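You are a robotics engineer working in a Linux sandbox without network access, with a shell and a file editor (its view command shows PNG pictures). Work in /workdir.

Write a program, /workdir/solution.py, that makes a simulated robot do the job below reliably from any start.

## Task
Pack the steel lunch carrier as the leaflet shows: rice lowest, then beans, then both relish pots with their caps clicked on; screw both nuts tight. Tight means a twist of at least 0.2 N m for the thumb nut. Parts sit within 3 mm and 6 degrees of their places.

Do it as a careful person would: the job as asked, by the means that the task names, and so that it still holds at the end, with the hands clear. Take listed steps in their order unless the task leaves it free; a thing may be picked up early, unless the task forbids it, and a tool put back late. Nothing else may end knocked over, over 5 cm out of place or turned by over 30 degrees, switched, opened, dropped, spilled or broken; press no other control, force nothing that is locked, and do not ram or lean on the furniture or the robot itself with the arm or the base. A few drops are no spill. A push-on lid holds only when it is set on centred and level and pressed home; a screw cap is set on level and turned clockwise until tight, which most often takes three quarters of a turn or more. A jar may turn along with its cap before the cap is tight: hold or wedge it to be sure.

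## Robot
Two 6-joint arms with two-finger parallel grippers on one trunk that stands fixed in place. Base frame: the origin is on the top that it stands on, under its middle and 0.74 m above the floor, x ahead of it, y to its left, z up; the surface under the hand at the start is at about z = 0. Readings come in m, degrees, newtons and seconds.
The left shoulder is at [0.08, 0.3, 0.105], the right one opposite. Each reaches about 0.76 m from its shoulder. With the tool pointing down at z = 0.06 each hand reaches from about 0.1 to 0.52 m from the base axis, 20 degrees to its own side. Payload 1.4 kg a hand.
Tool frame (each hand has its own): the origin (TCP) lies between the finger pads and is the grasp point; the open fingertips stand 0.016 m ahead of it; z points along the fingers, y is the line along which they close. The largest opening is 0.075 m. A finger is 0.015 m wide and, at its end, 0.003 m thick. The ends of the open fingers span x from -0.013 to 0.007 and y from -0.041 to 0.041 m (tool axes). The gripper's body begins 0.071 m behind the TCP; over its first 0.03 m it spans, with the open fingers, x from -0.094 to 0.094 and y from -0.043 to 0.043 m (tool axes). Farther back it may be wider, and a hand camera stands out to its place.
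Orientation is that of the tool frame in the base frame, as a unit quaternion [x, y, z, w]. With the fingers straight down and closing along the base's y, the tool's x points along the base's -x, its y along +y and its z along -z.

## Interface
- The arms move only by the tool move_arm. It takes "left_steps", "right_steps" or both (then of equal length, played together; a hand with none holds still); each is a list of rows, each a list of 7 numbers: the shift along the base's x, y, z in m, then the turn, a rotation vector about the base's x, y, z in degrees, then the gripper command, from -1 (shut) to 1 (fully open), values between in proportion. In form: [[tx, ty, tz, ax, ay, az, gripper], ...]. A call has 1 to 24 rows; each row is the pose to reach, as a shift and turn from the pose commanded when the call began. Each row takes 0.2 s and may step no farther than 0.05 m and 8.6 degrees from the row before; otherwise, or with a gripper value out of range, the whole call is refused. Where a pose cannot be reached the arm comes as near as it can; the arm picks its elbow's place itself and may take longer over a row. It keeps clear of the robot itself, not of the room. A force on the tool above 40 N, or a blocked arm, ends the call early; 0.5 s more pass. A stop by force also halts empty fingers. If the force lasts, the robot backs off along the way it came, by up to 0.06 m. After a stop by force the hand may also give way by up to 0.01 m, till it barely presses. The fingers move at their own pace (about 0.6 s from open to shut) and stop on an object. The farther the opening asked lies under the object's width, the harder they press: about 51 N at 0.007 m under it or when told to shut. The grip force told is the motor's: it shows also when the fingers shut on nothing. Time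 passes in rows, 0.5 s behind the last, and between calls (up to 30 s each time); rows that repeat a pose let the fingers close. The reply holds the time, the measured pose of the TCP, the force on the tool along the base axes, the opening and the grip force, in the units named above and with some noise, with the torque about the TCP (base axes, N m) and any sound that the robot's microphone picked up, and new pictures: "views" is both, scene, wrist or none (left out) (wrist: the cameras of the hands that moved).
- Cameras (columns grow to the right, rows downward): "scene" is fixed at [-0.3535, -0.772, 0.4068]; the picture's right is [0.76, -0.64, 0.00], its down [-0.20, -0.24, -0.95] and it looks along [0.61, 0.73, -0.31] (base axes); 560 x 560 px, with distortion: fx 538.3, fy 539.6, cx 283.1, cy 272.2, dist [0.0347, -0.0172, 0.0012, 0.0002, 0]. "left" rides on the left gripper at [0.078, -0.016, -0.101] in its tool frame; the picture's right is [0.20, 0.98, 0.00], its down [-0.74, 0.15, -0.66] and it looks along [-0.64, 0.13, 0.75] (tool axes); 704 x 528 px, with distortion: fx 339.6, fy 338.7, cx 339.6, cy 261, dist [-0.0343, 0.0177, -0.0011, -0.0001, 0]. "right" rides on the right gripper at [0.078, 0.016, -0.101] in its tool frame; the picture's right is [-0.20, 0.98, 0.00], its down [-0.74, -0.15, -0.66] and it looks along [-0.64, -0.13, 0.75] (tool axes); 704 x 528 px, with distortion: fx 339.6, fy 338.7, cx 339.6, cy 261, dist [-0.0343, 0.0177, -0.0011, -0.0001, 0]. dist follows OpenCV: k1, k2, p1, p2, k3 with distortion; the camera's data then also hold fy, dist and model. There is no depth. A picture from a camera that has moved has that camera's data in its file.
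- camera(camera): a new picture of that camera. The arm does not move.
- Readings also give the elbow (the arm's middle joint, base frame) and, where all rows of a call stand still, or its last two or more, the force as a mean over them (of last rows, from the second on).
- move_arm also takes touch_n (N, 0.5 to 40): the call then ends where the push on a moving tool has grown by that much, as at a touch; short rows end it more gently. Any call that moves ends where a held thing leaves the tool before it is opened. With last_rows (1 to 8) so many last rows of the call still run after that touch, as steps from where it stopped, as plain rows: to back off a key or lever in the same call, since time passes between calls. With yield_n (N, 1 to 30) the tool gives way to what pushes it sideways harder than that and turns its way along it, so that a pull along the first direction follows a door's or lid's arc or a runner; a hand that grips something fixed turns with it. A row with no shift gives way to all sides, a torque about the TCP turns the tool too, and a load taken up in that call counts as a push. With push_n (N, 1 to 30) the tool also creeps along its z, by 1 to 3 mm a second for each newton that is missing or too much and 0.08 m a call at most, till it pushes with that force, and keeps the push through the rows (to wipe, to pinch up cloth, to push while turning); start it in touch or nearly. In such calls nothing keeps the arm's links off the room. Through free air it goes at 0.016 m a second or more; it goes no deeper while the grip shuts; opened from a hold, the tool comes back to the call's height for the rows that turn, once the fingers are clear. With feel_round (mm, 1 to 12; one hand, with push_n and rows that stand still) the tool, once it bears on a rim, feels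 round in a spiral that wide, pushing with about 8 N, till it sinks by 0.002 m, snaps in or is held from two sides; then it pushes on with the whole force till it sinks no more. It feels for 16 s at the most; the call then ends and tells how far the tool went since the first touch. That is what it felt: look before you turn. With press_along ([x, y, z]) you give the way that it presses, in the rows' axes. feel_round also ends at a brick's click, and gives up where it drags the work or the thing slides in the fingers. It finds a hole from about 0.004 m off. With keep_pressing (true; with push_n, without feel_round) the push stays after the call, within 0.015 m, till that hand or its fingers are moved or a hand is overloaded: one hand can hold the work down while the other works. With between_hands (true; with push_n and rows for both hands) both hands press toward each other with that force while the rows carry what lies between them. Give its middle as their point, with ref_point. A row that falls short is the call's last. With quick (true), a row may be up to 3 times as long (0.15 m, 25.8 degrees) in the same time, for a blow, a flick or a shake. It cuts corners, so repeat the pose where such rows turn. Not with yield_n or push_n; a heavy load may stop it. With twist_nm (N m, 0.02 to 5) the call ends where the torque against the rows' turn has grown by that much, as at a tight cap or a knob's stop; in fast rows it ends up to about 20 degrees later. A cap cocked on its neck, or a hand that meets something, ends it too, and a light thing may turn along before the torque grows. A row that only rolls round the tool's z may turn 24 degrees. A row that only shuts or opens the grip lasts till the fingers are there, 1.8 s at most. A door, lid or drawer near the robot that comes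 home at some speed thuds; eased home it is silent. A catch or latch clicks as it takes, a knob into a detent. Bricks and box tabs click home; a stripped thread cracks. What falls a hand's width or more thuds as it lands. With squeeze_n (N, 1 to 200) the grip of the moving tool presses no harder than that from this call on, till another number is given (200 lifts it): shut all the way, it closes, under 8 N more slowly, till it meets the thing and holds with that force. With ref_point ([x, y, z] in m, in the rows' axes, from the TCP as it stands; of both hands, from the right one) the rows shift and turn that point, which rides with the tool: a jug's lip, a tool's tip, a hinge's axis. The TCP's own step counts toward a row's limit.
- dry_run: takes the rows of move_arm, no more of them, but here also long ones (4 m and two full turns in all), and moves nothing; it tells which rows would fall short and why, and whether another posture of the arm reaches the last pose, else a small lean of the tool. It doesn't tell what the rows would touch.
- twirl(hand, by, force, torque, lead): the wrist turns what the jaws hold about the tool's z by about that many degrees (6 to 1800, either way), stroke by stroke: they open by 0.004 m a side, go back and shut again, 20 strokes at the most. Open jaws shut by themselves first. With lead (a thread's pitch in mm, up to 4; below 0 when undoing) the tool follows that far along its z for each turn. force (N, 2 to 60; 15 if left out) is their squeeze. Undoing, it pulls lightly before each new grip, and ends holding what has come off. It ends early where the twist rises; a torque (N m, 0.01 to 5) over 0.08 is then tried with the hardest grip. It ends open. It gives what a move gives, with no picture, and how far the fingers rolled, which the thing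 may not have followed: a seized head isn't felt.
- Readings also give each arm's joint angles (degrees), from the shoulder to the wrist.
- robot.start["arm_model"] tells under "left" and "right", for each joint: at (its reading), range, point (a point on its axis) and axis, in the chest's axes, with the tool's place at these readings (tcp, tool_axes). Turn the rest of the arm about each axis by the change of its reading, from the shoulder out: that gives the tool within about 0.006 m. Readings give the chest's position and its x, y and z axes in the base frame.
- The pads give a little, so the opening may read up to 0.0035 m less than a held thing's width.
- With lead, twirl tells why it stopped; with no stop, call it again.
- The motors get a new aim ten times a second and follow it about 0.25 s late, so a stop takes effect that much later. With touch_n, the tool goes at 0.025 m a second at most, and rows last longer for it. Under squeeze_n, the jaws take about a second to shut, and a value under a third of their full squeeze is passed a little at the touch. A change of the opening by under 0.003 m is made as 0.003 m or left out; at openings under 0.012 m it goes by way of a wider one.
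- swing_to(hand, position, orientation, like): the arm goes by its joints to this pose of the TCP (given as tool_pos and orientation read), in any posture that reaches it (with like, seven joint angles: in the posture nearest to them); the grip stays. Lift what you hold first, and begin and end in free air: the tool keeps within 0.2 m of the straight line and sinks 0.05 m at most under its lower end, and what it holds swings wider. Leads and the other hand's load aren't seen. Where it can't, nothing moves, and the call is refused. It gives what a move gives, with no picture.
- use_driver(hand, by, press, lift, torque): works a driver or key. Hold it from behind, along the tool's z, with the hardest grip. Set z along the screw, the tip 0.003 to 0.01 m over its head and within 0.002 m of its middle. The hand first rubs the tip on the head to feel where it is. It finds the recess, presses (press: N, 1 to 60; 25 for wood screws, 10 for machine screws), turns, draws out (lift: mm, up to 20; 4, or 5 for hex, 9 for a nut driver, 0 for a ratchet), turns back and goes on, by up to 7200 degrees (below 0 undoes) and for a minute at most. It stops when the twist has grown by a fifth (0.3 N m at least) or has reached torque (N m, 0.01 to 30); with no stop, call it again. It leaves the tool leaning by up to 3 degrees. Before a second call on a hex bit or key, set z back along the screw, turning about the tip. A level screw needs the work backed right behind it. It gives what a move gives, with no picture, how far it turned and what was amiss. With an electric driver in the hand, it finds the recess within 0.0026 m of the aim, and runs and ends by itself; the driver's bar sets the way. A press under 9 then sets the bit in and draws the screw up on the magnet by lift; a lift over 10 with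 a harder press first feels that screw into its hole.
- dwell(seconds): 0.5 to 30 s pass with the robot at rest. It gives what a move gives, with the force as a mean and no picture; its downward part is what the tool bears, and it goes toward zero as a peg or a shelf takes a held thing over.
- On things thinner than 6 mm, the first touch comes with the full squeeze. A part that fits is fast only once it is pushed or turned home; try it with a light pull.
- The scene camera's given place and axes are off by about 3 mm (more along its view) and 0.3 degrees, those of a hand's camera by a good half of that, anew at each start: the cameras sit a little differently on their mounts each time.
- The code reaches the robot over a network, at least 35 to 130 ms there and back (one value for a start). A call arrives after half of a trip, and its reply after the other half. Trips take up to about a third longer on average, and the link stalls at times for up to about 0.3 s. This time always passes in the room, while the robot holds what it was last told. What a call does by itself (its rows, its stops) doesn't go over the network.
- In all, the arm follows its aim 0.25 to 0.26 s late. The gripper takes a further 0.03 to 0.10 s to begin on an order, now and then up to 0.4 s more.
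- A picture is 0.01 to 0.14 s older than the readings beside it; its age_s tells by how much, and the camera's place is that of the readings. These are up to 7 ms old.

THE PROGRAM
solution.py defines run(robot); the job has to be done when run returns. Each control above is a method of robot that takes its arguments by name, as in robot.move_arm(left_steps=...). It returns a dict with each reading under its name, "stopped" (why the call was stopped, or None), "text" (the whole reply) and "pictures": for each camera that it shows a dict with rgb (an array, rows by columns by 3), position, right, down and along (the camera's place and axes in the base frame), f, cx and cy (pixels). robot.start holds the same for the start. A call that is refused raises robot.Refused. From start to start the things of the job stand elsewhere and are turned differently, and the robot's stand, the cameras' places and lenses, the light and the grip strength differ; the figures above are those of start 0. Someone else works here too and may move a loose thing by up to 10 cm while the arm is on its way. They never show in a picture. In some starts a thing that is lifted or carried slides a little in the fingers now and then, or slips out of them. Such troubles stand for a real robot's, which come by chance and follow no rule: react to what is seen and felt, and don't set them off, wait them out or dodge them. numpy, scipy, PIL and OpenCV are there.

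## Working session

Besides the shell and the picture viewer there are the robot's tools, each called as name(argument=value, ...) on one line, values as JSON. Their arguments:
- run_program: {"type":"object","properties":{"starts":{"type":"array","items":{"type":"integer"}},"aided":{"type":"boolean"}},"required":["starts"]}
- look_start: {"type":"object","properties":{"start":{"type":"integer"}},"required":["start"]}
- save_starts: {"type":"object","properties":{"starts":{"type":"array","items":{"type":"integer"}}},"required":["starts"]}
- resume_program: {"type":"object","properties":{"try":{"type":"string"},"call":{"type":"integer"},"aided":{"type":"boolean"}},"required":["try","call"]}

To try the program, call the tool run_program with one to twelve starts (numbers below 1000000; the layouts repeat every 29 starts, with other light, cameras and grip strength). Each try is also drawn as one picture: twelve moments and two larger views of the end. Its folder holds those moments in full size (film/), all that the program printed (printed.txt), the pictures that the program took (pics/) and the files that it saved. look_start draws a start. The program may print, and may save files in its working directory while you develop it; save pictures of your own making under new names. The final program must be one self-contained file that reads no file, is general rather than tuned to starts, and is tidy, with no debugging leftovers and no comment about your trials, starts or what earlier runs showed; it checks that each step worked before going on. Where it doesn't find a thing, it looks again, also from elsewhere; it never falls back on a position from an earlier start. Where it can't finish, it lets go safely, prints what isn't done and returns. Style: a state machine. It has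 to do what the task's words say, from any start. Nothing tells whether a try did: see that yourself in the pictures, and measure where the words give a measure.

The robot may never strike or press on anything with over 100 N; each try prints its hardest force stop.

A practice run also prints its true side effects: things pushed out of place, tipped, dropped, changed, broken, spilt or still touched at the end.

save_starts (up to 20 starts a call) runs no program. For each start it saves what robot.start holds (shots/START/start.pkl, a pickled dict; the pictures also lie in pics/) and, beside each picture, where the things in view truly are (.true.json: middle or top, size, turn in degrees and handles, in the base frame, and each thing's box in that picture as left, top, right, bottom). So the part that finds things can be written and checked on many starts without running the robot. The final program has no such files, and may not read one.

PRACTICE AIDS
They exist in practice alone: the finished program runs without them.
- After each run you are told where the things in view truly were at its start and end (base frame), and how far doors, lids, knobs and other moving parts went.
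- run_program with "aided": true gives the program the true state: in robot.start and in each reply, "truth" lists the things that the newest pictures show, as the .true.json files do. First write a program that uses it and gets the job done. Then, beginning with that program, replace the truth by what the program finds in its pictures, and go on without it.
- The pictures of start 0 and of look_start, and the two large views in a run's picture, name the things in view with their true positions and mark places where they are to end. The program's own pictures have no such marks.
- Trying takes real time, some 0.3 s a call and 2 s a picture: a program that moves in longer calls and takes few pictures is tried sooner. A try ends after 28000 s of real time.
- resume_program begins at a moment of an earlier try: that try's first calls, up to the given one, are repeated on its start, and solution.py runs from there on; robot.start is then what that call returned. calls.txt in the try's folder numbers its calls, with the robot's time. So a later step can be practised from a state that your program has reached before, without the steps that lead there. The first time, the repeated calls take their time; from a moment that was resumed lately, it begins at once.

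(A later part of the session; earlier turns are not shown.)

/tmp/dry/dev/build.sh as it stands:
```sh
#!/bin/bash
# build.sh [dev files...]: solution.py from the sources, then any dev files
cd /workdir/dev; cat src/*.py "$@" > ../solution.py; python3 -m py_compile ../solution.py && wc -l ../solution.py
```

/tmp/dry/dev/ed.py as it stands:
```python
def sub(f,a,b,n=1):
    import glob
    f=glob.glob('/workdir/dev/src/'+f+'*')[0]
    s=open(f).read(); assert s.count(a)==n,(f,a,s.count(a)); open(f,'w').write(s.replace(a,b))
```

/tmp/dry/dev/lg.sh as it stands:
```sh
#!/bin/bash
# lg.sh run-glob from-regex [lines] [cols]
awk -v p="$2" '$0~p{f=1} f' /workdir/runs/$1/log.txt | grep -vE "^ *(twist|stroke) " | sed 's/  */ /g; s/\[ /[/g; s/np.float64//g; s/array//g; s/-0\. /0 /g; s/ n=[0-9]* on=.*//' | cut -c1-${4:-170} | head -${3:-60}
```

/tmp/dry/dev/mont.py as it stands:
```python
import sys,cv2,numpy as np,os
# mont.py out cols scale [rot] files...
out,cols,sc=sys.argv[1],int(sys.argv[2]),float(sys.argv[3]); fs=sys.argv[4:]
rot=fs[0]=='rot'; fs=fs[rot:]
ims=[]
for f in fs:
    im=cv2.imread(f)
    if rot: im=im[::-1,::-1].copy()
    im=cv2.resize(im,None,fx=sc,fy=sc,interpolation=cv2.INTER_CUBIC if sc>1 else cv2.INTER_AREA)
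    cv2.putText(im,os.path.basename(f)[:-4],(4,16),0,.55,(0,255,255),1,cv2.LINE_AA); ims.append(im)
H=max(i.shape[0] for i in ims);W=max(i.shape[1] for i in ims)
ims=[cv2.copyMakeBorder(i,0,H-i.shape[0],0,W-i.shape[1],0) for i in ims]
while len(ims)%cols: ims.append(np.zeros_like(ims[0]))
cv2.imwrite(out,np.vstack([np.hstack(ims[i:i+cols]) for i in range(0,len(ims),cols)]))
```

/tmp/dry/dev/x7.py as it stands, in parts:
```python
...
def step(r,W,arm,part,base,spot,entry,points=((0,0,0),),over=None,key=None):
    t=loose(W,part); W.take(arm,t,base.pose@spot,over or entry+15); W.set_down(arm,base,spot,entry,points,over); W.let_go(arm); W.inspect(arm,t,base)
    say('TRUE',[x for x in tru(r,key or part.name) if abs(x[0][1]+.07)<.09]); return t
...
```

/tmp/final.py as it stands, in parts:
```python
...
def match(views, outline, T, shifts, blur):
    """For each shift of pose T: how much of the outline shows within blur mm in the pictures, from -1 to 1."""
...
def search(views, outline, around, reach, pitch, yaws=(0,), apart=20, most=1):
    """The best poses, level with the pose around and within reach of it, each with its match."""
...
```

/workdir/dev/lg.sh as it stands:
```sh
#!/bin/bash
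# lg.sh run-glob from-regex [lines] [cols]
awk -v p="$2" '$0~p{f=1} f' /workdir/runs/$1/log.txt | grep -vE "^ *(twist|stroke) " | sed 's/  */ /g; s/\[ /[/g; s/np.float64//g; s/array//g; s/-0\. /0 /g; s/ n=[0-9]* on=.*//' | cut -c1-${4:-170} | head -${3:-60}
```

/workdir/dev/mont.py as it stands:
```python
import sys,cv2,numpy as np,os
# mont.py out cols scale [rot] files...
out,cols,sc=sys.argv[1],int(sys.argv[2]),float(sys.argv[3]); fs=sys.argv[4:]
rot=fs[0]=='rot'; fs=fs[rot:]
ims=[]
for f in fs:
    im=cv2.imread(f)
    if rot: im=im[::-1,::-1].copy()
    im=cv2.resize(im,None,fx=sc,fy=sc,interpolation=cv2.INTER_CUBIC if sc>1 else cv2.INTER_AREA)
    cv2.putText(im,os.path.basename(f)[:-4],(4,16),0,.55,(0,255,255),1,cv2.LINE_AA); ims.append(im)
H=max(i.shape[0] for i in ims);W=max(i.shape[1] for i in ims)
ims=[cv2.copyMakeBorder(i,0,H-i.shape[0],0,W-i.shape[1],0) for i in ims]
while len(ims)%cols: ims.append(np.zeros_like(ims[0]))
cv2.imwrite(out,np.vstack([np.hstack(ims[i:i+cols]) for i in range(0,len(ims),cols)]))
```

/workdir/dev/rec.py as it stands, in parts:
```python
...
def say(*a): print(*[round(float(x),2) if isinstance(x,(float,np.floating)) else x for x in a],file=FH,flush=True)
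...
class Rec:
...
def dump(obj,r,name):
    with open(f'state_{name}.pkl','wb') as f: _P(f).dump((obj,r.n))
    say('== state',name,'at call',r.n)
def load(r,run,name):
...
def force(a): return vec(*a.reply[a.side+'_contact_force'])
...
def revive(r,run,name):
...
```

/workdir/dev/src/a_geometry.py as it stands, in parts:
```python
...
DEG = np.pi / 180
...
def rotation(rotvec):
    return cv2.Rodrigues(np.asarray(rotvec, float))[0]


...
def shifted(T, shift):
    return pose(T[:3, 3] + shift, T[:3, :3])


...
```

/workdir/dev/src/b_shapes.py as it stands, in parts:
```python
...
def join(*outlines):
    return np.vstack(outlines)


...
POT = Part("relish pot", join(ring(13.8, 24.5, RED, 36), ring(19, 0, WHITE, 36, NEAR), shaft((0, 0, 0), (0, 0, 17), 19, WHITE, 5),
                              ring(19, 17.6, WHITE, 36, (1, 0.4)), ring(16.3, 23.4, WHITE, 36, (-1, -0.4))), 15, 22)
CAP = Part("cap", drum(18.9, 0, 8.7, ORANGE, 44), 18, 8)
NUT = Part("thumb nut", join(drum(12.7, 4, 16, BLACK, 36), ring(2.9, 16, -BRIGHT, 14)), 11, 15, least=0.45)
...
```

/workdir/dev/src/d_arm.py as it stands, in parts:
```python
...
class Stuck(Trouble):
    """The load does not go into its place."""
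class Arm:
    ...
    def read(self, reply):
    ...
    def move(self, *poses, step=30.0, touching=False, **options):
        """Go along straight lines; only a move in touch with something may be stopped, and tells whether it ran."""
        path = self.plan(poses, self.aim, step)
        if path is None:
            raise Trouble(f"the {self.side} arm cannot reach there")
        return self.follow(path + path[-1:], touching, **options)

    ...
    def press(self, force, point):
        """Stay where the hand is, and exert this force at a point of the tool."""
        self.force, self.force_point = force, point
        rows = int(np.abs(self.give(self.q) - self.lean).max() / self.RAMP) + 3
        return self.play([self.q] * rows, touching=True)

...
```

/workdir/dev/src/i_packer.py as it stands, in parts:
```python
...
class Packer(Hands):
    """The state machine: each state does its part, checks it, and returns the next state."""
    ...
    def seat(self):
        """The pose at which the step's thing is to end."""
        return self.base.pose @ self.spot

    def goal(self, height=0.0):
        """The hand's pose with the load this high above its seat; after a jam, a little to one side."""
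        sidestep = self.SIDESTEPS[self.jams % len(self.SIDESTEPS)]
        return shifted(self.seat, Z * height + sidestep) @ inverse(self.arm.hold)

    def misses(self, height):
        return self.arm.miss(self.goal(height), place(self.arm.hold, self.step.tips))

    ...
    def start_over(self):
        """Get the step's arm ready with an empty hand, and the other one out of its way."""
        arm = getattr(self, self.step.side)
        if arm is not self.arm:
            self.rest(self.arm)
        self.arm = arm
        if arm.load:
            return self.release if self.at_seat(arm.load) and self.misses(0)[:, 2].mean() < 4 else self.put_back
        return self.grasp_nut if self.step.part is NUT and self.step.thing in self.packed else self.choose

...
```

```bash
cd /workdir/dev; ./lg.sh 049_start115 '===== left thumb' 140 150 | grep -vE "^>|base|suited|dry_run|nb " ; echo; ./lg.sh 049_start120 '===== left thumb' 110 150 | grep -vE "^>|base|suited|dry_run|nb "
```

```text
===== left thumb nut
 grasp thumb nut 8.93 [253.93 -413.92 8. ] pitch 20.0 yaw -52.37
 loose 0.77 [-0.71 0.92 0. 0. 0. -0.04] [0.18 -0.23 -0.29 0. -0.04 0. ]
 shut 25.9 26.2 [-0.21 0.51 -0.86 0.02 -0.19 -0.23]
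 load [1.06, 1.0] 2 [0.04 0.03 -0.06 0.02 0 0.01] 25.9
 carry 0
 load [0.99, 0.93] 2 [0.02 0.06 0.04 0.02 0.01 -0.01] 25.9
 carrier 0.28 160 [-0.24 0.17 -0.1 ] [1.11 -0.8 -0.82 0.13 -0.02 0.23]
 carrier 0.21 155 [-2.26 1.67 -0.3 ] [0.32 -0.23 0.59 0.01 0.48 0. ]
 set [0.42 0.2 -0.36]
 push [-0.16 -0.95 5.04] [0.9 0.6 5.3]
 push [-0.47 -2.31 5.14] [1.1 1.9 4. ]
 down 0 [-0.67 -2.75 4.67] [1.1 1.5 6.9]
TROUBLE the left thumb nut does not go home 404
 carry 0
 load [0.97, 0.89] 2 [-0.03 0.02 0.04 0.04 0. 0. ] 25.6
 carrier 0.33 155 [-0.39 0.19 -0.04] [1.78 -0.89 0.03 -0.04 0.42 0.06]
 carrier 0.22 145 [-2.05 1.23 -0.25] [0.29 -0.17 0.54 -0.04 0.38 0 ]
 set [0.44 -0.06 0.51]
 push [0.38 0.8 6.09] [0.9 0.9 4.9]
 push [0.47 0.15 6.09] [0.3 0.4 2.3]
 down 0 [0.46 -0.11 5.61] [0.1 2. 9.1]
TROUBLE the left thumb nut does not go home 425
 find carrier 0.57 [-0.64 -1.06 0.02 -0.01 0.03 0.19]
 carry 0
 load [1.01, 0.95] 2 [-0.02 0. -0.01 0.02 0.04 0. ] 25.6
 carrier 0.35 172 [-0.29 0.27 -0.08] [1.31 -1.22 -0.56 -0.16 0.73 0.19]
 carrier 0.25 153 [-1.44 2.6 -0.47] [0.2 -0.36 0.36 0.06 0.54 0.01]
 set [0.15 0.29 -0.6 ]
 push [-0.23 0.23 5.69] [0.6 1. 5.6]
 push [-0.11 -0.13 5.58] [-1.2 -0.4 2.4]
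 down 0 [-0.51 -0.36 5.12] [0.6 1.4 8.8]
TROUBLE the left thumb nut does not go home 443
 carry 0
 load [1.0, 0.93] 2 [-0.03 0. -0.02 0 0.03 0. ] 25.6
 carrier 0.33 162 [-0.18 0.23 -0.07] [0.83 -1.07 -0.18 -0.25 0.48 0.16]
 carrier 0.26 155 [-1.19 0.84 -0.66] [0.17 -0.12 0.32 -0.35 0.55 0. ]
 set [0.25 0.45 -0.08]
 push [0.36 0.69 5.48] [-0.6 -0.5 2.7]
 push [0.22 0.49 5.49] [-0.3 0.9 3.3]
 down 0 [-0.17 0.49 5.04] [-1.2 -0.9 5.7]
TROUBLE the left thumb nut does not go home 455
 carry 0
 load [0.96, 0.9] 2 [0. 0.02 -0.01 0 0 0 ] 25.6
 carrier 0.32 169 [-0.32 0.35 -0.11] [1.48 -1.62 -0.39 0.13 0.84 0.26]
 carrier 0.21 155 [-0.77 2.12 -0.57] [0.11 -0.3 0.78 0.07 0.36 0.01]
 set [0.23 0.09 -0.38]
 push [-0.61 -0.16 6.28] [2.4 2.1 7.1]
 push [-0.67 -0.29 6.37] [0.5 -1. 1.9]
 down 0 [-0.54 -0.74 5.97] [0.8 1. 5.9]
TROUBLE the left thumb nut does not go home 463
 carry 0
 load [0.93, 0.94] 2 [-0.32 0.69 -0.47 -0.22 0.07 -0.01] 25.6
 carrier 0.38 157 [-0.32 0.27 -0.11] [1.49 -1.23 -0.06 0.08 0.93 0.25]
 carrier 0.24 156 [-0.52 1.41 -0.27] [0.07 -0.2 0.89 -0.03 0.43 0.01]
 set [0.22 -0.05 -0.25]
 push [-0.3 0.35 5.98] [0.7 0.7 5.4]
 push [-0.15 0.16 6.05] [1.3 0.4 4.2]
 down 0 [-0.54 -0.16 5.65] [-1. -1.2 5.1]
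TROUBLE the left thumb nut does not go home 481
 carry 0
 load [0.96, 0.9] 2 [0.02 0.05 -0.05 0. 0.01 -0.01] 25.6
 carrier 0.38 171 [-0.3 0.37 -0.12] [1.37 -1.71 -0.2 0.25 0.89 0.28]
 carrier 0.27 157 [-1.26 1.41 -0.57] [0.18 -0.2 0.05 0.01 0.89 0. ]
 set [0.41 0 -0.03]
 push [1. 0.88 6.18] [-0.3 1.6 5.2]
 push [1.32 0.45 6.17] [-1.8 -0.2 1.5]
 down 0 [0.9 0.6 5.74] [-1. 0.2 5.9]
TROUBLE the left thumb nut does not go home 493
 carry 0
 load [0.98, 0.92] 2 [0.02 0.04 -0.03 -0.01 -0.01 -0.01] 25.6
 carrier 0.33 160 [-0.11 0.13 0. ] [0.53 -0.58 0.19 -0.16 0.69 0 ]
 carrier 0.22 153 [-0.96 2.1 -0.06] [0.14 -0.29 0.76 0.07 0.69 0.01]
 set [0.01 0.18 0.46]
 push [-0.79 -0.36 5.73] [0.5 1. 4.2]
 push [-0.98 -0.58 5.79] [1.1 2.3 5. ]
 down 0 [-1.33 -0.79 5.22] [1.2 1. 8.3]
TROUBLE the left thumb nut does not go home 503
 grasp thumb nut 8.93 [253.47 -412.65 8. ] pitch 20.0 yaw -52.54
 loose 0.82 [-0.29 1.04 0. 0 0. 0. ] [0.07 -0.26 -0.34 0.01 -0.02 0 ]
 shut 25.6 26.7 [0.17 -0.22 -1.03 -0.26 -0.37 -0.12]
 load [0.95, 1.0] 2 [0.91 -1.11 -0.68 1.21 -0.27 0. ] 25.6
 carry 0
 load [1.06, 1.0] 2 [-0.03 0.05 0.01 0. 0.02 0 ] 25.6

===== left thumb nut
 grasp thumb nut 8.89 [239.49 -396.25 8. ] pitch 20.0 yaw -54.36
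 loose 0.83 [-1.06 0.94 0. 0. 0 0.1 ] [0.27 -0.24 -0.32 -0.03 -0.01 0.01]
 shut 26.0 25.9 [-0.17 -0.22 -0.71 0.41 0.11 0.16]
 load [1.0, 0.97] 2 [0.15 0.18 -0.24 0.06 0. 0.03] 26.0
 carry 0
 load [0.94, 0.94] 2 [-0.02 0.04 -0.04 -0.04 -0.02 -0.01] 26.0
 carrier 0.4 169 [-0.11 0.15 0.06] [0.51 -0.69 -0.53 -0.01 0.36 -0.12]
 carrier 0.3 161 [-0.72 1.18 0.47] [0.1 -0.17 -0.72 0.22 0.39 0 ]
 set [-0.21 -0.02 -0.81]
 push [0.22 0.24 5.72] [0.9 0.9 4.7]
 push [-0.19 0.02 5.72] [-0.5 0.8 1.6]
 down 0 [-0.04 -0.34 5.32] [-0.5 -0.5 4.7]
TROUBLE the left thumb nut does not go home 397
 carry 0
 load [0.95, 0.92] 2 [-0.01 0.04 -0.01 -0.02 -0.01 -0.01] 26.0
 carrier 0.46 164 [-0.18 0.19 0.04] [0.84 -0.88 -0.08 0.17 0.27 -0.07]
 carrier 0.33 154 [-1.04 1.04 0.52] [0.15 -0.15 -0.42 0.29 0.35 0 ]
 set [-0.15 -0.1 -0.51]
 push [-0.35 -0.16 6.32] [0.9 0.8 4.9]
 push [-1.02 0.04 6.22] [-1.1 -2.7 0.7]
 down 0 [-1.02 -0.27 5.82] [-0.5 -0.9 6.2]
TROUBLE the left thumb nut does not go home 406
 find carrier 0.55 [0.63 -0.63 0.15 0 0.02 -0.33]
 carry 0
 load [0.94, 0.91] 2 [-0.01 0.02 -0.06 -0.02 -0.01 0 ] 26.0
 carrier 0.39 171 [-0.1 0.32 0.1 ] [0.48 -1.47 1.29 -0.22 -0.31 -0.19]
 carrier 0.32 170 [-0.12 1.59 1.51] [0.02 -0.22 0.04 0.14 -0.24 0 ]
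 set [-0.23 0.39 -0.02]
 push [-0.5 -0.11 6.33] [1. 0.3 6.3]
 push [-0.55 -0.44 6.13] [-0.5 0.5 3.7]
 down 0 [-0.42 -0.87 5.74] [1.9 2.9 7.9]
TROUBLE the left thumb nut does not go home 418
 carry 0
 load [0.96, 0.93] 2 [0 0.02 -0.03 -0.01 -0.01 0 ] 26.0
 carrier 0.45 165 [-0.26 0.24 0.06] [1.17 -1.1 -0.41 -0.01 0.29 -0.14]
 carrier 0.31 158 [-1.14 1.29 0.56] [0.16 -0.18 -0.55 0.12 0.24 0 ]
 set [0 0.16 0.61]
 push [-0.6 -0.04 5.53] [-0.1 1.1 5.9]
 push [-0.58 -0.42 5.34] [-1.5 -0.8 2. ]
 down 0 [-0.3 -0.76 4.94] [-0.1 1.1 8.3]
TROUBLE the left thumb nut does not go home 430
 carry 0
 load [1.0, 0.97] 2 [-0.01 0.02 0 0.01 0.01 0. ] 26.0
 carrier 0.46 168 [-0.19 0.15 0.08] [0.88 -0.7 -0.33 -0.1 0.26 -0.19]
 carrier 0.33 156 [-1.16 1.14 0.44] [0.16 -0.16 -0.56 0.16 0.33 0 ]
 set [0.39 0.03 -0.18]
 push [0.05 0.05 5.36] [0.8 0.8 6. ]
 push [0.01 -0.17 5.27] [0.5 0. 1.1]
 down 0 [0.13 -0.52 4.87] [0.2 -0.3 5.3]
TROUBLE the left thumb nut does not go home 442
 carry 0
 load [0.97, 0.96] 2 [0. 0.02 -0.02 0.01 0. 0 ] 26.0
 carrier 0.41 163 [-0.17 0.15 0.02] [0.78 -0.67 -0.56 0.2 0.28 -0.06]
 carrier 0.29 146 [-1.32 0.89 0.15] [0.19 -0.12 -0.66 0.2 0.43 0 ]
 set [-0.1 -0.15 -0.38]
 push [0.25 0.53 5.63] [0.7 0.8 3.2]
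 push [0.94 0.27 5.72] [2.3 4.5 5.8]
 down 0 [1.18 -0.13 5.23] [-3. -1.8 4.3]
TROUBLE the left thumb nut does not go home 451
 carry 0
 load [0.97, 0.97] 2 [0 0.02 -0.03 -0.02 -0.01 -0.01] 26.0
 carrier 0.41 168 [-0.15 0.05 0.09] [0.69 -0.22 -0.04 -0.27 0.36 -0.21]
 carrier 0.3 163 [-0.77 0.29 0.58] [0.11 -0.04 -0.49 -0.06 0.42 -0.01]
 set [-0.02 0.03 0.56]
 down 0 [0.35 -0.33 -0.74] [1.8 2.1 5.3]
 run down (125, 5) 162.0 16
```

```bash
cd /workdir/runs; python3 - <<'E'
import glob,re,numpy as np
for d in sorted(glob.glob('04[4-9]*')):
    try: log=open(d+'/log.txt').read()
    except: continue
    out=[]
    for sec in re.split('===== ',log)[1:]:
        if re.match(r'(left|right) thumb nut',sec):
            z=[l for l in sec.split('\n') if 'down 0' in l]
            out.append(sec[0]+':'+' '.join('%.1f'%float(re.findall(r'-?[\d.]+',l.split('down 0')[1])[2]) for l in z))
    if out: print(d,out)
E
```

```text
044_start60 ['l:0.0', 'r:-0.6']
044_start62 ['l:0.9', 'r:-0.4']
044_start63 ['l:-1.7', 'r:3.5']
044_start64 ['l:4.4 -1.1', 'r:-1.3']
044_start66 ['l:-2.2', 'r:-0.7']
044_start69 ['l:-1.7', 'r:-1.1']
044_start71 ['l:-0.4', 'r:-1.2']
044_start72 ['l:4.2 -1.1', 'r:-1.2']
044_start73 ['l:-0.8', 'r:-1.3']
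044_start75 ['l:-1.5', 'r:-0.3']
044_start76 ['l:2.4', 'r:-0.4']
044_start77 ['l:-0.9', 'r:-1.2']
046_start112 ['l:1.4', 'r:-0.5']
049_start115 ['l:4.7 5.6 5.1 5.0 6.0 5.7 5.7 5.2 3.3', 'r:-1.4']
049_start116 ['l:-1.3', 'r:-1.2']
049_start117 ['l:1.7', 'r:-0.9']
049_start118 ['l:-1.9', 'r:-0.7']
049_start119 ['l:-1.3', 'r:-1.5']
049_start120 ['l:5.3 5.8 5.7 4.9 4.9 5.2 -0.7', 'r:-0.8']
049_start121 ['l:3.1']
049_start123 ['l:-1.8', 'r:-1.2']
049_start124 ['l:-0.7', 'r:-0.2']
049_start125 ['l:-1.3', 'r:-0.8']
```

```bash
cd /workdir/dev; ./lg.sh 049_start116 '===== left relish' 130 170 | grep -vE "^>|base|suited|dry_run|nb |carry [0-9]" | sed '/===== right/,$d'; echo;  ./lg.sh 049_start117 '===== cap of the left' 110 170 | grep -vE "^>|base|suited|dry_run|nb |carry [0-9]| press " | sed '/===== cap of the right/,$d'
```

```text
===== left relish pot
 grasp relish pot 6.53 [159.86 -315.03 7.97] pitch 0.0 yaw -40.27
 spot 21 3 8.68 [240. -370. 8.]
 loose 0.89 [-0.66 -0.22 0. 0. 0 0.18] [0.16 0.06 0 0. -0.02 0.01]
 shut 36.7 22.3 [0.62 -0.64 -0.4 -0.14 -0.43 -0.08]
 load [0.73, 0.74] 2 [-1.35 0.13 1.27 -0.7 -0.06 0.01] 36.7
TROUBLE the relish pot has slid in the fingers 201
 grasp relish pot 5.69 [157.15 -315.52 7.97] pitch 0.0 yaw -40.09
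 spot 21 3 8.68 [240. -370. 8.]
 loose 0.9 [0.11 -0.08 0. 0 0. 0.1 ] [-0.03 0.02 -0.07 0.03 -0.04 0 ]
 shut 36.7 25.1 [-0.31 0.44 0.8 0.17 0.27 -0.03]
 load [0.7, 0.72] 2 [-0.61 -0.37 1.29 -0.9 -0.86 0 ] 36.7
 grasp relish pot 8.68 [238.86 -370.94 8. ] pitch 40.0 yaw 33.96
 loose 0.71 [1.53 0.02 0 0. 0. 0.01] [-0.38 -0.01 0.8 -0.03 -0.2 0.02]
 shut 36.7 24.1 [-0.33 0.19 -0.98 0.17 0.19 -0.24]
 load [0.63, 0.59] 2 [0.62 -0.66 0.59 0.15 -0.28 -0.5 ] 36.7
 load [0.53, 0.5] 11 [0.11 -0.15 0.03 0.14 0. -0.06] 36.7
 carrier 0.45 101 [-0.26 -0.12 -0.02] [1.19 0.56 0.91 0.08 0.13 -0.06]
 carrier 0.36 98 [-1.41 -0.7 0.03] [0.2 0.1 0.75 0.11 0.18 -0.02]
 set [-0.41 0.23 0.38]
 push [1.68 2.14 3.65] [0.7 0.8 3.2]
 push [2.79 0.94 3.14] [-0.7 0.2 3. ]
 down 0 [4.24 -0.09 2.09] [-0.9 1.3 6.7]
 carrier 0.44 149 [-0.23 -0.15 -0.03] [1.07 0.67 -0.04 0.52 -0.12 -0.02]
 carrier 0.36 145 [-1.19 -0.75 0.56] [0.17 0.11 -0.01 0.49 -0.09 -0.02]
 PLACED left relish pot [0.42, 0.65, 0.65] [2.75 0.81 2.24 -1.62 -7.45 -0.02] ('TRUE', ([-23.2, 0.2, 104. ]), -69, 8)
 carrier 0.57 121 [-0.03 0.25 0.07] [0.12 -1.13 1.72 0.01 0.07 -0.21]
 carrier 0.52 121 [0.49 1.49 1.03] [-0.07 -0.21 1.56 -0.1 -0.38 -0.01]
 PLACED left relish pot [0.47, 0.8, 0.79] [1.33 -1.31 2.59 -1.27 -7.2 -0.74] ('TRUE', ([-23.2, 0.2, 104. ]), -69, 8)
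TROUBLE the relish pot does not sit in its place 249
 grasp relish pot 8.74 [199.85 -57.83 107.59] pitch 40.0 yaw 110.01
 loose 0.6 [0.15 0.24 -0.47 -0.29 -0.5 -0.06] [-0.04 -0.06 0.26 0.08 0.05 0.01]
 shut 36.4 24.1 [-0.08 0.19 -0.76 -0.13 0.05 -0.14]
 load [0.28, 0.22] 11 [0.44 0.23 0.42 0.05 -0.01 -0.3 ] 36.4
 load [0.52, 0.49] 11 [-0.03 0.5 0.19 -0.49 -0.01 0.01] 36.4
 carrier 0.5 101 [-0.2 0.02 -0.07] [0.94 -0.1 0.76 0.2 0.03 0.07]
 carrier 0.38 99 [-0.79 0.15 -0.34] [0.11 -0.02 0.89 0.17 -0.02 -0.01]
 set [0.3 0.2 0.25]
 push [2.46 3.57 3.96] [0.9 0.2 3.8]
 push [2.78 3.32 3.7 ] [-0.4 -0.4 2.3]
 down 0 [4.38 2.29 2.81] [-1.6 -0.5 5. ]
 carrier 0.51 135 [-0.05 0.24 0.05] [0.22 -1.12 -1.63 1.15 0.04 -0.12]
 carrier 0.4 136 [-0.34 1.34 0.58] [0.05 -0.19 -1.47 1.13 0 0 ]
 PLACED left relish pot [0.46, 0.71, 0.33] [1.63 2.57 2.32 6.15 -3.8 -0.93] ('TRUE', ([-24. , 1.3, 104. ]), -75, 8)
 carrier 0.48 119 [0. 0.71 -0.03] [-0.01 -3.27 1.88 0.22 0.09 -0.04]
 carrier 0.41 119 [0.92 4.59 0.56] [-0.13 -0.65 1.62 0.44 -0.11 -0.01]
 PLACED left relish pot [0.56, 0.9, 0.31] [0.49 -1.25 3.3 5.88 -3.36 -0.14] ('TRUE', ([-24. , 1.3, 104. ]), -75, 8)
TROUBLE the relish pot does not sit in its place 276
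 grasp relish pot 6.28 [198.9 -56.71 108.29] pitch 40.0 yaw 126.17
 loose 0.66 [0.63 2.69 -1.24 -0.15 -0.63 -0.02] [-0.16 -0.67 0.7 0.08 0.15 0.04]
 shut 36.4 23.0 [0.14 -0.18 0.78 0.18 0.12 0.22]
 load [0.4, 0.37] 11 [0.02 0.24 0.82 0.16 0.14 -0.03] 36.4
 load [0.56, 0.55] 2 [0.38 0.28 0.25 0.03 -0.1 -0.23] 36.4
 carrier 0.52 96 [-0.03 0.15 -0.01] [0.16 -0.71 1.03 0.19 -0.65 0.01]
 carrier 0.4 96 [-0.12 0.77 -0.06] [0.02 -0.11 0.94 0.23 -0.65 0 ]
 set [0.38 -0.22 -0.27]
 push [0.55 3.33 4.25] [1.3 -0.3 4.1]
 push [1.67 2.58 3.49] [-1.5 -0.1 1.7]
 down 0 [2.35 1.84 2.89] [-2.1 -2.9 5.2]
 carrier 0.45 128 [-0.1 0.13 0. ] [0.44 -0.59 1.62 0.26 0.04 -0.03]
 carrier 0.33 128 [-0.54 0.65 0.04] [0.08 -0.09 1.67 0.26 0.06 -0.01]
 PLACED left relish pot [0.51, 0.76, 0.37] [-0.11 2.13 3.55 7.48 1.43 -0.02] ('TRUE', ([-25.1, 0.5, 104. ]), -98, 9)
 carrier 0.56 116 [0. 0.28 -0.08] [0 -1.29 1.46 0.15 -0.4 0.15]
 carrier 0.41 118 [1.41 3.32 0.72] [-0.2 -0.47 1.73 0.46 -0.11 0 ]

===== cap of the left relish pot
 grasp cap 8.6 [234.76 -290.37 8.02] pitch 32.0 yaw 77.36
 loose 1.0 [-0.73 -1.05 0 0. 0 -0.13] [0.18 0.26 0.49 -0.04 0.04 0 ]
 shut 36.5 16.4 [1.09 0.58 1.08 0.21 0.06 -0.29]
 load [0.82, 0.82] 2 [-0.36 0.04 0.83 0.9 -0.2 0.03] 36.5
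 load [0.99, 0.95] 2 [0.03 0.01 -0.07 -0.18 -0.17 0.01] 36.5
 carrier 0.57 238 [0.07 -0.04 0.11] [-0.3 0.19 -0.47 0.61 -0.44 -0.21]
 carrier 0.45 234 [0.24 -0.57 0.62] [-0.03 0.08 -0.47 0.48 -0.57 0. ]
 set [-0.31 -0.05 0.01]
 push [0.6 3.15 6.97] [-1.1 -0.2 4.6]
 push [0.12 2.99 6.97] [0.4 -0.4 2.2]
 down 0 [-0.16 2.07 5.73] [-0.5 -0.5 5.1]
TROUBLE the cap of the left relish pot does not go home 261
 load [0.48, 0.97] 2 [0.05 0.13 -0.24 -4.39 0.25 -0.03] 36.5
 carrier 0.57 230 [0.05 -0.1 0.18] [-0.23 0.45 0.16 0.55 -0.31 -0.38]
 carrier 0.46 230 [-0.25 -0.71 1.13] [0.04 0.1 0.58 0.33 -0.31 -0.01]
TROUBLE the cap has slid in the fingers 265
 grasp cap 8.56 [235.65 -291.43 8.02] pitch 32.0 yaw 85.34
 loose 1.0 [-0.02 0.56 0 0. 0 -0.05] [0.01 -0.14 0.68 -0.05 -0.02 0 ]
 shut 37.0 16.6 [0.52 0.7 -0.59 0.23 0.15 -0.1 ]
 load [0.83, 0.8] 2 [-0.27 0.25 0.31 0.19 -0.03 0.1 ] 37.0
 load [1.0, 0.96] 2 [-0.11 -0.01 0.09 0.39 0. 0.04] 37.0
 carrier 0.6 236 [0.11 -0.05 0.11] [-0.52 0.23 -0.33 0.68 -0.51 -0.21]
 carrier 0.48 234 [0.28 -0.19 0.55] [-0.04 0.03 -0.25 0.65 -0.52 0. ]
 set [-0.14 0.19 -0.27]
 push [1.17 3.27 7.35] [0.7 0. 5.2]
 push [0.59 3.26 7.36] [0. 0.4 2.8]
 down 0 [-0.2 2.54 6.3 ] [0.7 -0.5 6. ]
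TROUBLE the cap of the left relish pot does not go home 290
 find carrier 0.68 [0.15 -1.52 -0.11 -0.02 0.11 -0.21]
 load [0.4, 0.99] 2 [0.11 -0.36 0.15 -5.03 0.06 0. ] 37.0
 carrier 0.54 239 [-0.08 0.14 0.12] [0.39 -0.64 0.35 0.09 -0.39 -0.3 ]
 carrier 0.45 240 [-0.57 0.34 0.61] [0.08 -0.05 -0.76 0.26 -0.69 -0.01]
TROUBLE the cap has slid in the fingers 297
 grasp cap 7.75 [235.58 -290.81 8.02] pitch 32.0 yaw 69.37
 loose 1.0 [0.87 -0.03 0 0. 0 0.05] [-0.22 0.01 0.48 -0.11 0.08 0.02]
 shut 36.5 17.2 [-0.33 0.1 -1.35 -0.14 0.07 -0.07]
 load [0.82, 0.89] 2 [-1.6 -0.88 1.2 1.67 1.21 0.08] 36.5
 load [0.95, 0.98] 2 [0.73 0.84 -0.58 -0.47 -1.31 -0.04] 36.5
 carrier 0.54 241 [-0.33 0.07 0.02] [1.5 -0.3 -0.39 0.25 0.39 -0.15]
 carrier 0.41 239 [-2.01 -0.15 0.17] [0.28 0.02 0.17 -0.07 0.54 -0.02]
 set [0.25 -0.46 0.07]
 push [-0.89 0.27 2.51] [-0.7 -2.5 1.5]
 down 0 [-1.37 -0.31 1.93] [-0.2 0.2 1.8]
 # 329 move_arm {'heard': 'snap'}
 carrier 0.44 241 [-0.12 0.22 -0.05] [0.56 -1. -0.44 0.68 -0.23 0.06]
 carrier 0.35 234 [-0.78 1.57 -0.27] [0.11 -0.22 -1.12 1. -0.04 -0.01]
 PLACED cap of the left relish pot [0.82, 0.75, 0.71] [0.19 1.06 0.89 0.29 -0.08 0. ] ('TRUE', ([-23.3, -0.5, 123. ]), -72, 0)
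== state s8 at call 336
clock 652.0 cpu 103.55 sim None
```

```bash
cd /workdir/dev; cat > lastpics.sh <<'E'
#!/bin/bash
# lastpics.sh run side first count : numerically sorted pictures
ls /workdir/runs/$1*/pics/*_$2.png | awk -F/ '{split($NF,a,"_"); print a[1]+0, $0}' | sort -n | awk '{print $2}' | tail -n +$3 | head -$4
E
chmod +x lastpics.sh; ./lastpics.sh 049_start114 left 1 40 | xargs -n1 basename | tr '\n' ' '; echo; ./lastpics.sh 049_start122 left 1 40 | xargs -n1 basename | tr '\n' ' '; echo; ./lastpics.sh 045_start112 right 1 140 | tail -14| xargs -n1 basename | tr '\n' ' '; python3 mont.py /tmp/m.png 3 0.7 rot $(./lastpics.sh 049_start114 left 1 40 | tail -13 | head -3) $(./lastpics.sh 049_start122 left 1 40 | tail -12 | head -3) $(./lastpics.sh 045_start112 right 1 140 | tail -11 | head -3)
```

```text
000_left.png 003_left.png 007_left.png 011_left.png 015_left.png 019_left.png 048_left.png 054_left.png 058_left.png 061_left.png 089_left.png 095_left.png 104_left.png 110_left.png 113_left.png 117_left.png 119_left.png 122_left.png 126_left.png 128_left.png 131_left.png 135_left.png 137_left.png 140_left.png 143_left.png 147_left.png 150_left.png 153_left.png 157_left.png 160_left.png 164_left.png 167_left.png 170_left.png 174_left.png 
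000_left.png 003_left.png 007_left.png 011_left.png 015_left.png 019_left.png 048_left.png 057_left.png 061_left.png 064_left.png 086_left.png 091_left.png 098_left.png 104_left.png 107_left.png 110_left.png 114_left.png 117_left.png 121_left.png 124_left.png 128_left.png 131_left.png 135_left.png 138_left.png 142_left.png 
413_right.png 449_right.png 458_right.png 463_right.png 466_right.png 470_right.png 473_right.png 477_right.png 480_right.png 484_right.png 487_right.png 491_right.png 494_right.png 498_right.png 
```

View /tmp/m.png

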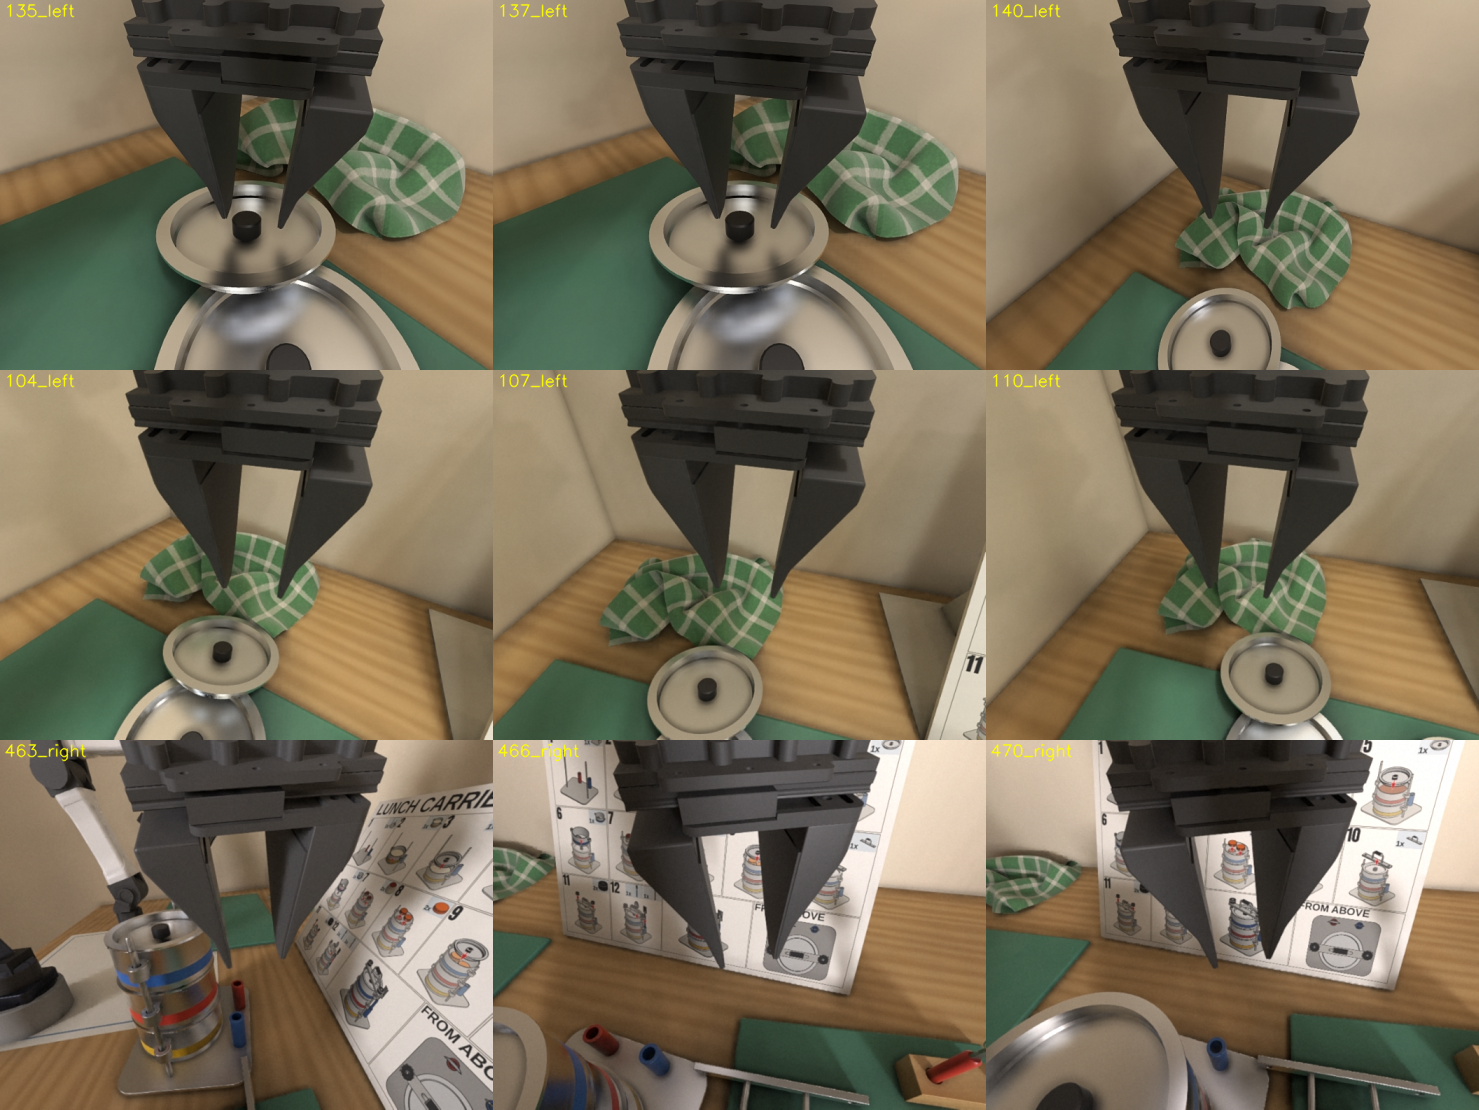

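```bash
cd /workdir/runs; python3 - <<'E'
import glob,re,numpy as np,collections
S=collections.defaultdict(list)
for d in sorted(glob.glob('04[1-9]*')):
    try: log=open(d+'/log.txt').read()
    except: continue
    for sec in re.split('===== ',log)[1:]:
        name=sec.split('\n')[0]; k=next((w for w in ('cap','lid','pot','nut','bar','tin','spoon','fork') if w in name),name)
        for att in sec.split('> lower')[1:]:
            ls=[l for l in att.split('\n')]
            z=[l for l in ls if re.match(r' +(push|down 0 )',l)]
            if not z: continue
            def zz(l): 
                v=[float(x) for x in re.findall(r'-?[\d.]+',l[l.index('[')+1:l.index(']')])]; return round(np.mean(v[2::3]),1)
            tr=re.search(r'TROUBLE (.*) \d+',att)
            S[k].append((zz(z[0]),zz(z[-1]),tr[1][-14:] if tr else ''))
for k,v in S.items():
    ok=np.array([x[:2] for x in v if not x[2]]); print(k,len(ok),'first',np.percentile(ok[:,0],[0,10,50,90,97,100]).round(1),'last',np.percentile(ok[:,1],[0,10,50,90,97,100]).round(1))
    print('    hi ok',sorted([x[:2] for x in v if not x[2]])[-7:]); print('    bad',[(float(a),float(b),c) for a,b,c in v if c][:22])
E
```

```text
tin 108 first [-0.8 -0.3  0.4  1.3  2.2  4.5] last [-1.3 -0.3  0.4  1.2  1.7  3. ]
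    hi ok [(np.float64(1.7), np.float64(1.7)), (np.float64(1.8), np.float64(1.8)), (np.float64(1.9), np.float64(1.9)), (np.float64(2.3), np.float64(0.0)), (np.float64(2.5), np.float64(-1.3)), (np.float64(3.7), np.float64(1.7)), (np.float64(4.5), np.float64(3.0))]
    bad []
lid 104 first [-0.6  0.   0.4  1.1  5.1  8.1] last [-0.9 -0.2  0.4  0.8  1.1  1.4]
    hi ok [(np.float64(2.2), np.float64(0.3)), (np.float64(3.2), np.float64(-0.8)), (np.float64(4.4), np.float64(-0.4)), (np.float64(5.2), np.float64(-0.9)), (np.float64(6.7), np.float64(-0.6)), (np.float64(7.7), np.float64(1.0)), (np.float64(8.1), np.float64(-0.6))]
    bad []
pot 70 first [-1.3 -0.9  0.   1.2  3.6  3.9] last [-1.3 -0.9  0.   1.1  2.2  3.1]
    hi ok [(np.float64(2.3), np.float64(2.0)), (np.float64(2.3), np.float64(2.2)), (np.float64(3.4), np.float64(3.1)), (np.float64(3.6), np.float64(-0.1)), (np.float64(3.6), np.float64(2.2)), (np.float64(3.7), np.float64(2.5)), (np.float64(3.9), np.float64(0.7))]
    bad [(3.9, 3.7, 'es not go home'), (3.5, 2.3, 't in its place'), (3.6, 2.1, 't in its place'), (4.0, 2.8, 't in its place'), (4.2, 2.9, 't in its place'), (2.7, 1.2, 't in its place')]
cap 70 first [0.8 1.2 2.  5.5 6.4 7.2] last [0.7 1.  1.5 2.  2.2 3.1]
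    hi ok [(np.float64(5.6), np.float64(0.7)), (np.float64(5.7), np.float64(0.8)), (np.float64(5.8), np.float64(1.3)), (np.float64(5.9), np.float64(1.6)), (np.float64(6.4), np.float64(1.9)), (np.float64(7.0), np.float64(2.2)), (np.float64(7.2), np.float64(2.1))]
    bad [(5.6, 4.7, 'es not go home'), (7.6, 3.6, 'es not go home'), (7.9, 2.2, 't where it was'), (5.6, 5.5, 'es not go home'), (4.8, 4.4, 'es not go home'), (7.0, 5.7, 'es not go home'), (7.4, 6.3, 'es not go home')]
bar 34 first [-1.  -0.6 -0.2  6.   6.3  6.7] last [-1.7 -0.9 -0.3  1.9  2.5  2.9]
    hi ok [(np.float64(5.4), np.float64(0.5)), (np.float64(5.5), np.float64(2.2)), (np.float64(5.9), np.float64(2.0)), (np.float64(6.0), np.float64(-1.5)), (np.float64(6.0), np.float64(2.5)), (np.float64(6.3), np.float64(1.8)), (np.float64(6.7), np.float64(0.2))]
    bad [(4.9, 3.6, 'es not go home'), (5.6, 4.8, 'es not go home'), (6.1, 5.0, 'es not go home'), (6.2, 5.0, 'es not go home'), (5.3, 4.6, 'es not go home'), (4.6, 3.8, 'es not go home'), (4.9, 4.2, 'es not go home')]
nut 66 first [-2.4 -1.8 -0.9  3.8  4.5  5.6] last [-2.4 -1.8 -1.  -0.1  2.4  3.5]
    hi ok [(np.float64(3.8), np.float64(3.5)), (np.float64(4.1), np.float64(-2.1)), (np.float64(4.1), np.float64(-0.5)), (np.float64(4.1), np.float64(0.0)), (np.float64(4.5), np.float64(-2.1)), (np.float64(4.8), np.float64(1.7)), (np.float64(5.6), np.float64(-0.2))]
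    bad [(5.7, 5.4, 'es not go home'), (5.2, 4.6, 'es not go home'), (4.1, 3.5, 'es not go home'), (5.1, 4.4, 'es not go home'), (4.8, 4.2, 'es not go home'), (5.0, 4.7, 'es not go home'), (6.1, 5.6, 'es not go home'), (5.7, 5.1, 'es not go home'), (5.5, 5.0, 'es not go home'), (6.3, 6.0, 'es not go home'), (6.0, 5.6, 'es not go home'), (6.2, 5.7, 'es not go home'), (5.7, 5.2, 'es not go home'), (5.7, 5.3, 'es not go home'), (6.3, 5.8, 'es not go home'), (6.3, 5.7, 'es not go home'), (5.5, 4.9, 'es not go home'), (5.4, 4.9, 'es not go home'), (5.6, 5.2, 'es not go home'), (3.7, 3.1, 'in the fingers')]
spoon 33 first [0.  0.3 0.9 1.3 1.4 2. ] last [0.  0.3 0.9 1.3 1.4 2. ]
    hi ok [(np.float64(1.2), np.float64(1.2)), (np.float64(1.2), np.float64(1.2)), (np.float64(1.3), np.float64(1.3)), (np.float64(1.3), np.float64(1.3)), (np.float64(1.4), np.float64(1.4)), (np.float64(1.4), np.float64(1.4)), (np.float64(2.0), np.float64(2.0))]
    bad []
fork 33 first [0.6 0.6 1.2 2.  2.4 2.9] last [0.6 0.6 1.2 1.8 2.  2.2]
    hi ok [(np.float64(1.5), np.float64(1.5)), (np.float64(1.6), np.float64(1.6)), (np.float64(1.9), np.float64(1.9)), (np.float64(2.0), np.float64(2.0)), (np.float64(2.1), np.float64(1.8)), (np.float64(2.4), np.float64(1.6)), (np.float64(2.9), np.float64(2.2))]
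    bad [(3.9, 3.6, 'es not go home')]
```

```bash
cd /workdir/dev; cat calls.py; cat last.sh; head -12 ../runs/049_start115/calls.txt | cut -c1-150; wc -l ../runs/049_start115/calls.txt; grep "== state" ../runs/049_start115/log.txt | tr '\n' ';'; cat src/a_geometry.py | sed -n 1,100p
```

```text
import pickle,sys,glob,numpy as np
np.set_printoptions(precision=1,suppress=True,linewidth=200)
f=open(glob.glob('/workdir/runs/'+sys.argv[1])[0]+'/rec.pkl','rb'); R=[]
while True:
    try: R.append(pickle.load(f))
    except EOFError: break
side=sys.argv[2]; a,b=int(sys.argv[3]),int(sys.argv[4]); base=int(sys.argv[5]) if len(sys.argv)>5 else 0
for i in range(a,b+1):
    n,kw,d=R[i-base]
    rows=kw.get(side+'_steps'); o={k:v for k,v in kw.items() if 'steps' not in k}
    print(i,n,o,(len(rows),np.array(rows[-1])*[1e3,1e3,1e3,1,1,1,1]) if rows else '', *([np.array(d[side+'_tool_pos'])*1000,'F',np.array(d[side+'_contact_force']),'w',d[side+'_width'],np.array(d[side+'_joint angles'])] if side+'_width' in d else []),(d.get('stopped') or '')[:90],[k[:150] for k in d if 'reach' in k and 'every' not in k],d.get('heard',''))
#!/bin/bash
# last.sh [lines] : the newest run's log
cd /workdir; d=$(ls -d runs/* | tail -1); echo $d; tail -n ${1:-200} $d/log.txt | sed 's/  */ /g; s/\[ /[/g; s/np.float64//g; s/array//g; s/-0\. /0 /g' | cut -c1-${2:-240}
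1 2.5 s move_arm
2 3.6 s dwell
3 3.9 s camera
4 10.4 s move_arm
5 11.6 s dwell
6 11.7 s camera
7 17.8 s move_arm
8 18.9 s dwell
9 19.0 s camera
10 23.2 s move_arm
11 24.3 s dwell
12 24.5 s camera
1082 ../runs/049_start115/calls.txt
== state s0 at call 35;== state s1 at call 72;== state s2 at call 97;== state s3 at call 133;== state s4 at call 161;== state s5 at call 190;== state s6 at call 239;== state s7 at call 263;== state s8 at call 295;== state s9 at call 325;== state s10 at call 353;== state s11 at call 384;== state s12 at call 600;== state s13 at call 715;== state s14 at call 885;== state s15 at call 998;== state s16 at call 1012;== state s17 at call 1028;== state s18 at call 1052;== state s19 at call 1081;import copy
import functools
import itertools
import re
from dataclasses import dataclass, replace

import cv2
import numpy as np
from scipy.spatial import ConvexHull
from scipy.spatial.transform import Rotation

DEG = np.pi / 180
X, Y, Z = np.eye(3)


# ---------------------------------------------------------------- rigid motions

def vec(*values):
    return np.array(values, float)


def norm(v):
    return np.linalg.norm(v, axis=-1)


def unit(v):
    return v / (norm(v)[..., None] + 1e-12)


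def wrap(angle, period=360.0):
    return (angle + period / 2) % period - period / 2


def rotation(rotvec):
    return cv2.Rodrigues(np.asarray(rotvec, float))[0]


def rotvec(matrix):
    skew = vec(matrix[2, 1] - matrix[1, 2], matrix[0, 2] - matrix[2, 0], matrix[1, 0] - matrix[0, 1]) / 2
    angle = np.arctan2(norm(skew), (np.trace(matrix) - 1) / 2)
    return unit(skew) * angle if angle < 3 else cv2.Rodrigues(np.ascontiguousarray(matrix))[0].ravel()


def pose(position=(0, 0, 0), axes=np.eye(3)):
    T = np.eye(4)
    T[:3, :3], T[:3, 3] = axes, position
    return T


def tidy_pose(position, axes):
    u, _, vt = np.linalg.svd(np.array(axes, float))
    return pose(position, u @ vt)


def upright(position, yaw=0.0):
    return pose(position, rotation(Z * yaw * DEG))


def inverse(T):
    return pose(-T[:3, 3] @ T[:3, :3], T[:3, :3].T)


def place(T, points):
    return np.asarray(points) @ T[:3, :3].T + T[:3, 3]


def shifted(T, shift):
    return pose(T[:3, 3] + shift, T[:3, :3])


def raised(T, height):
    return shifted(T, Z * height)


def nudged(T, twist):
    """T shifted by twist[:3] and turned about its own origin by twist[3:], along the outer axes."""
    return pose(T[:3, 3] + twist[:3], rotation(twist[3:]) @ T[:3, :3])


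def between(A, B):
    """The twist that nudges A onto B."""
    return np.r_[B[:3, 3] - A[:3, 3], rotvec(B[:3, :3] @ A[:3, :3].T)]


def turned_about(point, rotvec_):
    R = rotation(rotvec_)
    return pose(point - R @ point, R)


def yaw_of(T):
    return np.arctan2(T[1, 0], T[0, 0]) / DEG


def tilt_of(T):
    return np.arccos(np.clip(T[2, 2], -1, 1)) / DEG


def heading(v):
    return np.arctan2(v[1], v[0]) / DEG
```

```bash
cd /workdir/dev; cat > index.py <<'E'
# index.py prefix... : which state belongs to which reply
import pickle,glob,re,sys,os,json
ix=json.load(open('index.json')) if os.path.exists('index.json') else []
for p in sys.argv[1:]:
  for d in sorted(glob.glob(f'/workdir/runs/{p}*')):
    R=[];f=open(d+'/rec.pkl','rb')
    try:
        while True: R.append(pickle.load(f))
    except EOFError: pass
    log=open(d+'/log.txt').read()
    if '> survey_all 0' not in log: continue
    for s,n in re.findall(r'== state (\w+) at call (\d+)',log):
        r=R[int(n)][2]; ix.append((r.get('time_s'),os.path.basename(d),s,int(n)))
json.dump(ix,open('index.json','w'))
E
python3 index.py 049 046; cat > auto.py <<'E'
def auto(robot):
    import json
    r=Rec(robot); t=robot.start.get('time_s'); ix=json.load(open('/workdir/dev/index.json'))
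    _,run_,s,n=min(ix,key=lambda e:abs((e[0] or 0)-t)); say('resume',run_,s,n,t,_)
    W=revive(r,run_,s)
    for a in (W.left,W.right): a.__dict__.setdefault('hold_quality',1.)
    return r,W,int(s[1:])
E
cat > x15.py <<'E'
def run(robot):
    r,W,k=auto(robot)
    W.steps=W.steps[:k+1]
    Packer.finish=lambda W: None
    W.run(W.next_step)
E
python3 - <<'E'
from ed import sub
sub('i_','''        say('  down 0', self.misses(0).ravel(), force(arm))  #D
        if self.misses(0)[:, 2].mean() > 3.5:
            raise Stuck(f"the {step.name} does not go home")
        return {CAP: self.press_cap, NUT: self.run_nut_down}.get(step.part, self.release)
''','''        say('  down 0', self.misses(0).ravel(), force(arm))  #D
        if self.standoff > (1.5 if step.part in (POT, NUT) else 3):
            self.feel_in()
        if self.standoff > (2 + self.jams / 4 if step.part is NUT else 3.5):
            raise Stuck(f"the {step.name} does not go home")
        return {CAP: self.press_cap, NUT: self.run_nut_down}.get(step.part, self.release)

    def feel_in(self):
        """Rub the load round a growing spiral, under a light push, until it sinks in."""
        arm, rim = self.arm, self.standoff
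        arm.force = -Z * 2
        for laps in np.arange(0, 2.5, 1 / 12).reshape(-1, 3):
            arm.move(*[shifted(self.goal(rim), rotation(Z * lap * 360 * DEG) @ X * (0.7 + lap)) for lap in laps], touching=True)
            say('  feel', laps[-1], self.misses(0).ravel(), force(arm))  #D
            if self.standoff < rim - 2:
                break
        arm.press(-Z * 4, arm.force_point)
        say('  felt', self.misses(0).ravel(), force(arm))  #D
''')
sub('i_','''    def near_seat(self''','''    @property
    def standoff(self):
        """How high the load is above its seat."""
        return self.misses(0)[:, 2].mean()

    def near_seat(self''')
E
sed -i 's/self\.misses(0)\[:, 2\]\.mean()/self.standoff/g' src/i_packer.py; sed -i 's/^        return self.standoff$/        return self.misses(0)[:, 2].mean()/' src/i_packer.py; grep -n "standoff" src/i_packer.py; ./build.sh rec.py auto.py x15.py; for s in 120 121; do grep "== state s11" ../runs/049_start$s/log.txt; done; grep "== state s5" ../runs/049_start116/log.txt;  grep "== state s7" ../runs/049_start117/log.txt
```

```text
117:    def standoff(self):
196:            return self.release if self.at_seat(arm.load) and self.standoff < 4 else self.put_back
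295:            if self.standoff > 2:
299:        if self.standoff > (1.5 if step.part in (POT, NUT) else 3):
301:        if self.standoff > (2 + self.jams / 4 if step.part is NUT else 3.5):
307:        arm, rim = self.arm, self.standoff
312:            if self.standoff < rim - 2:
321:        depth = self.step.entry - self.standoff
488:            if self.step.thing in self.packed or self.at_seat(self.arm.load) and self.standoff < self.step.entry:
2073 ../solution.py
== state s11 at call 375
== state s11 at call 380
== state s5 at call 190
== state s7 at call 240
```

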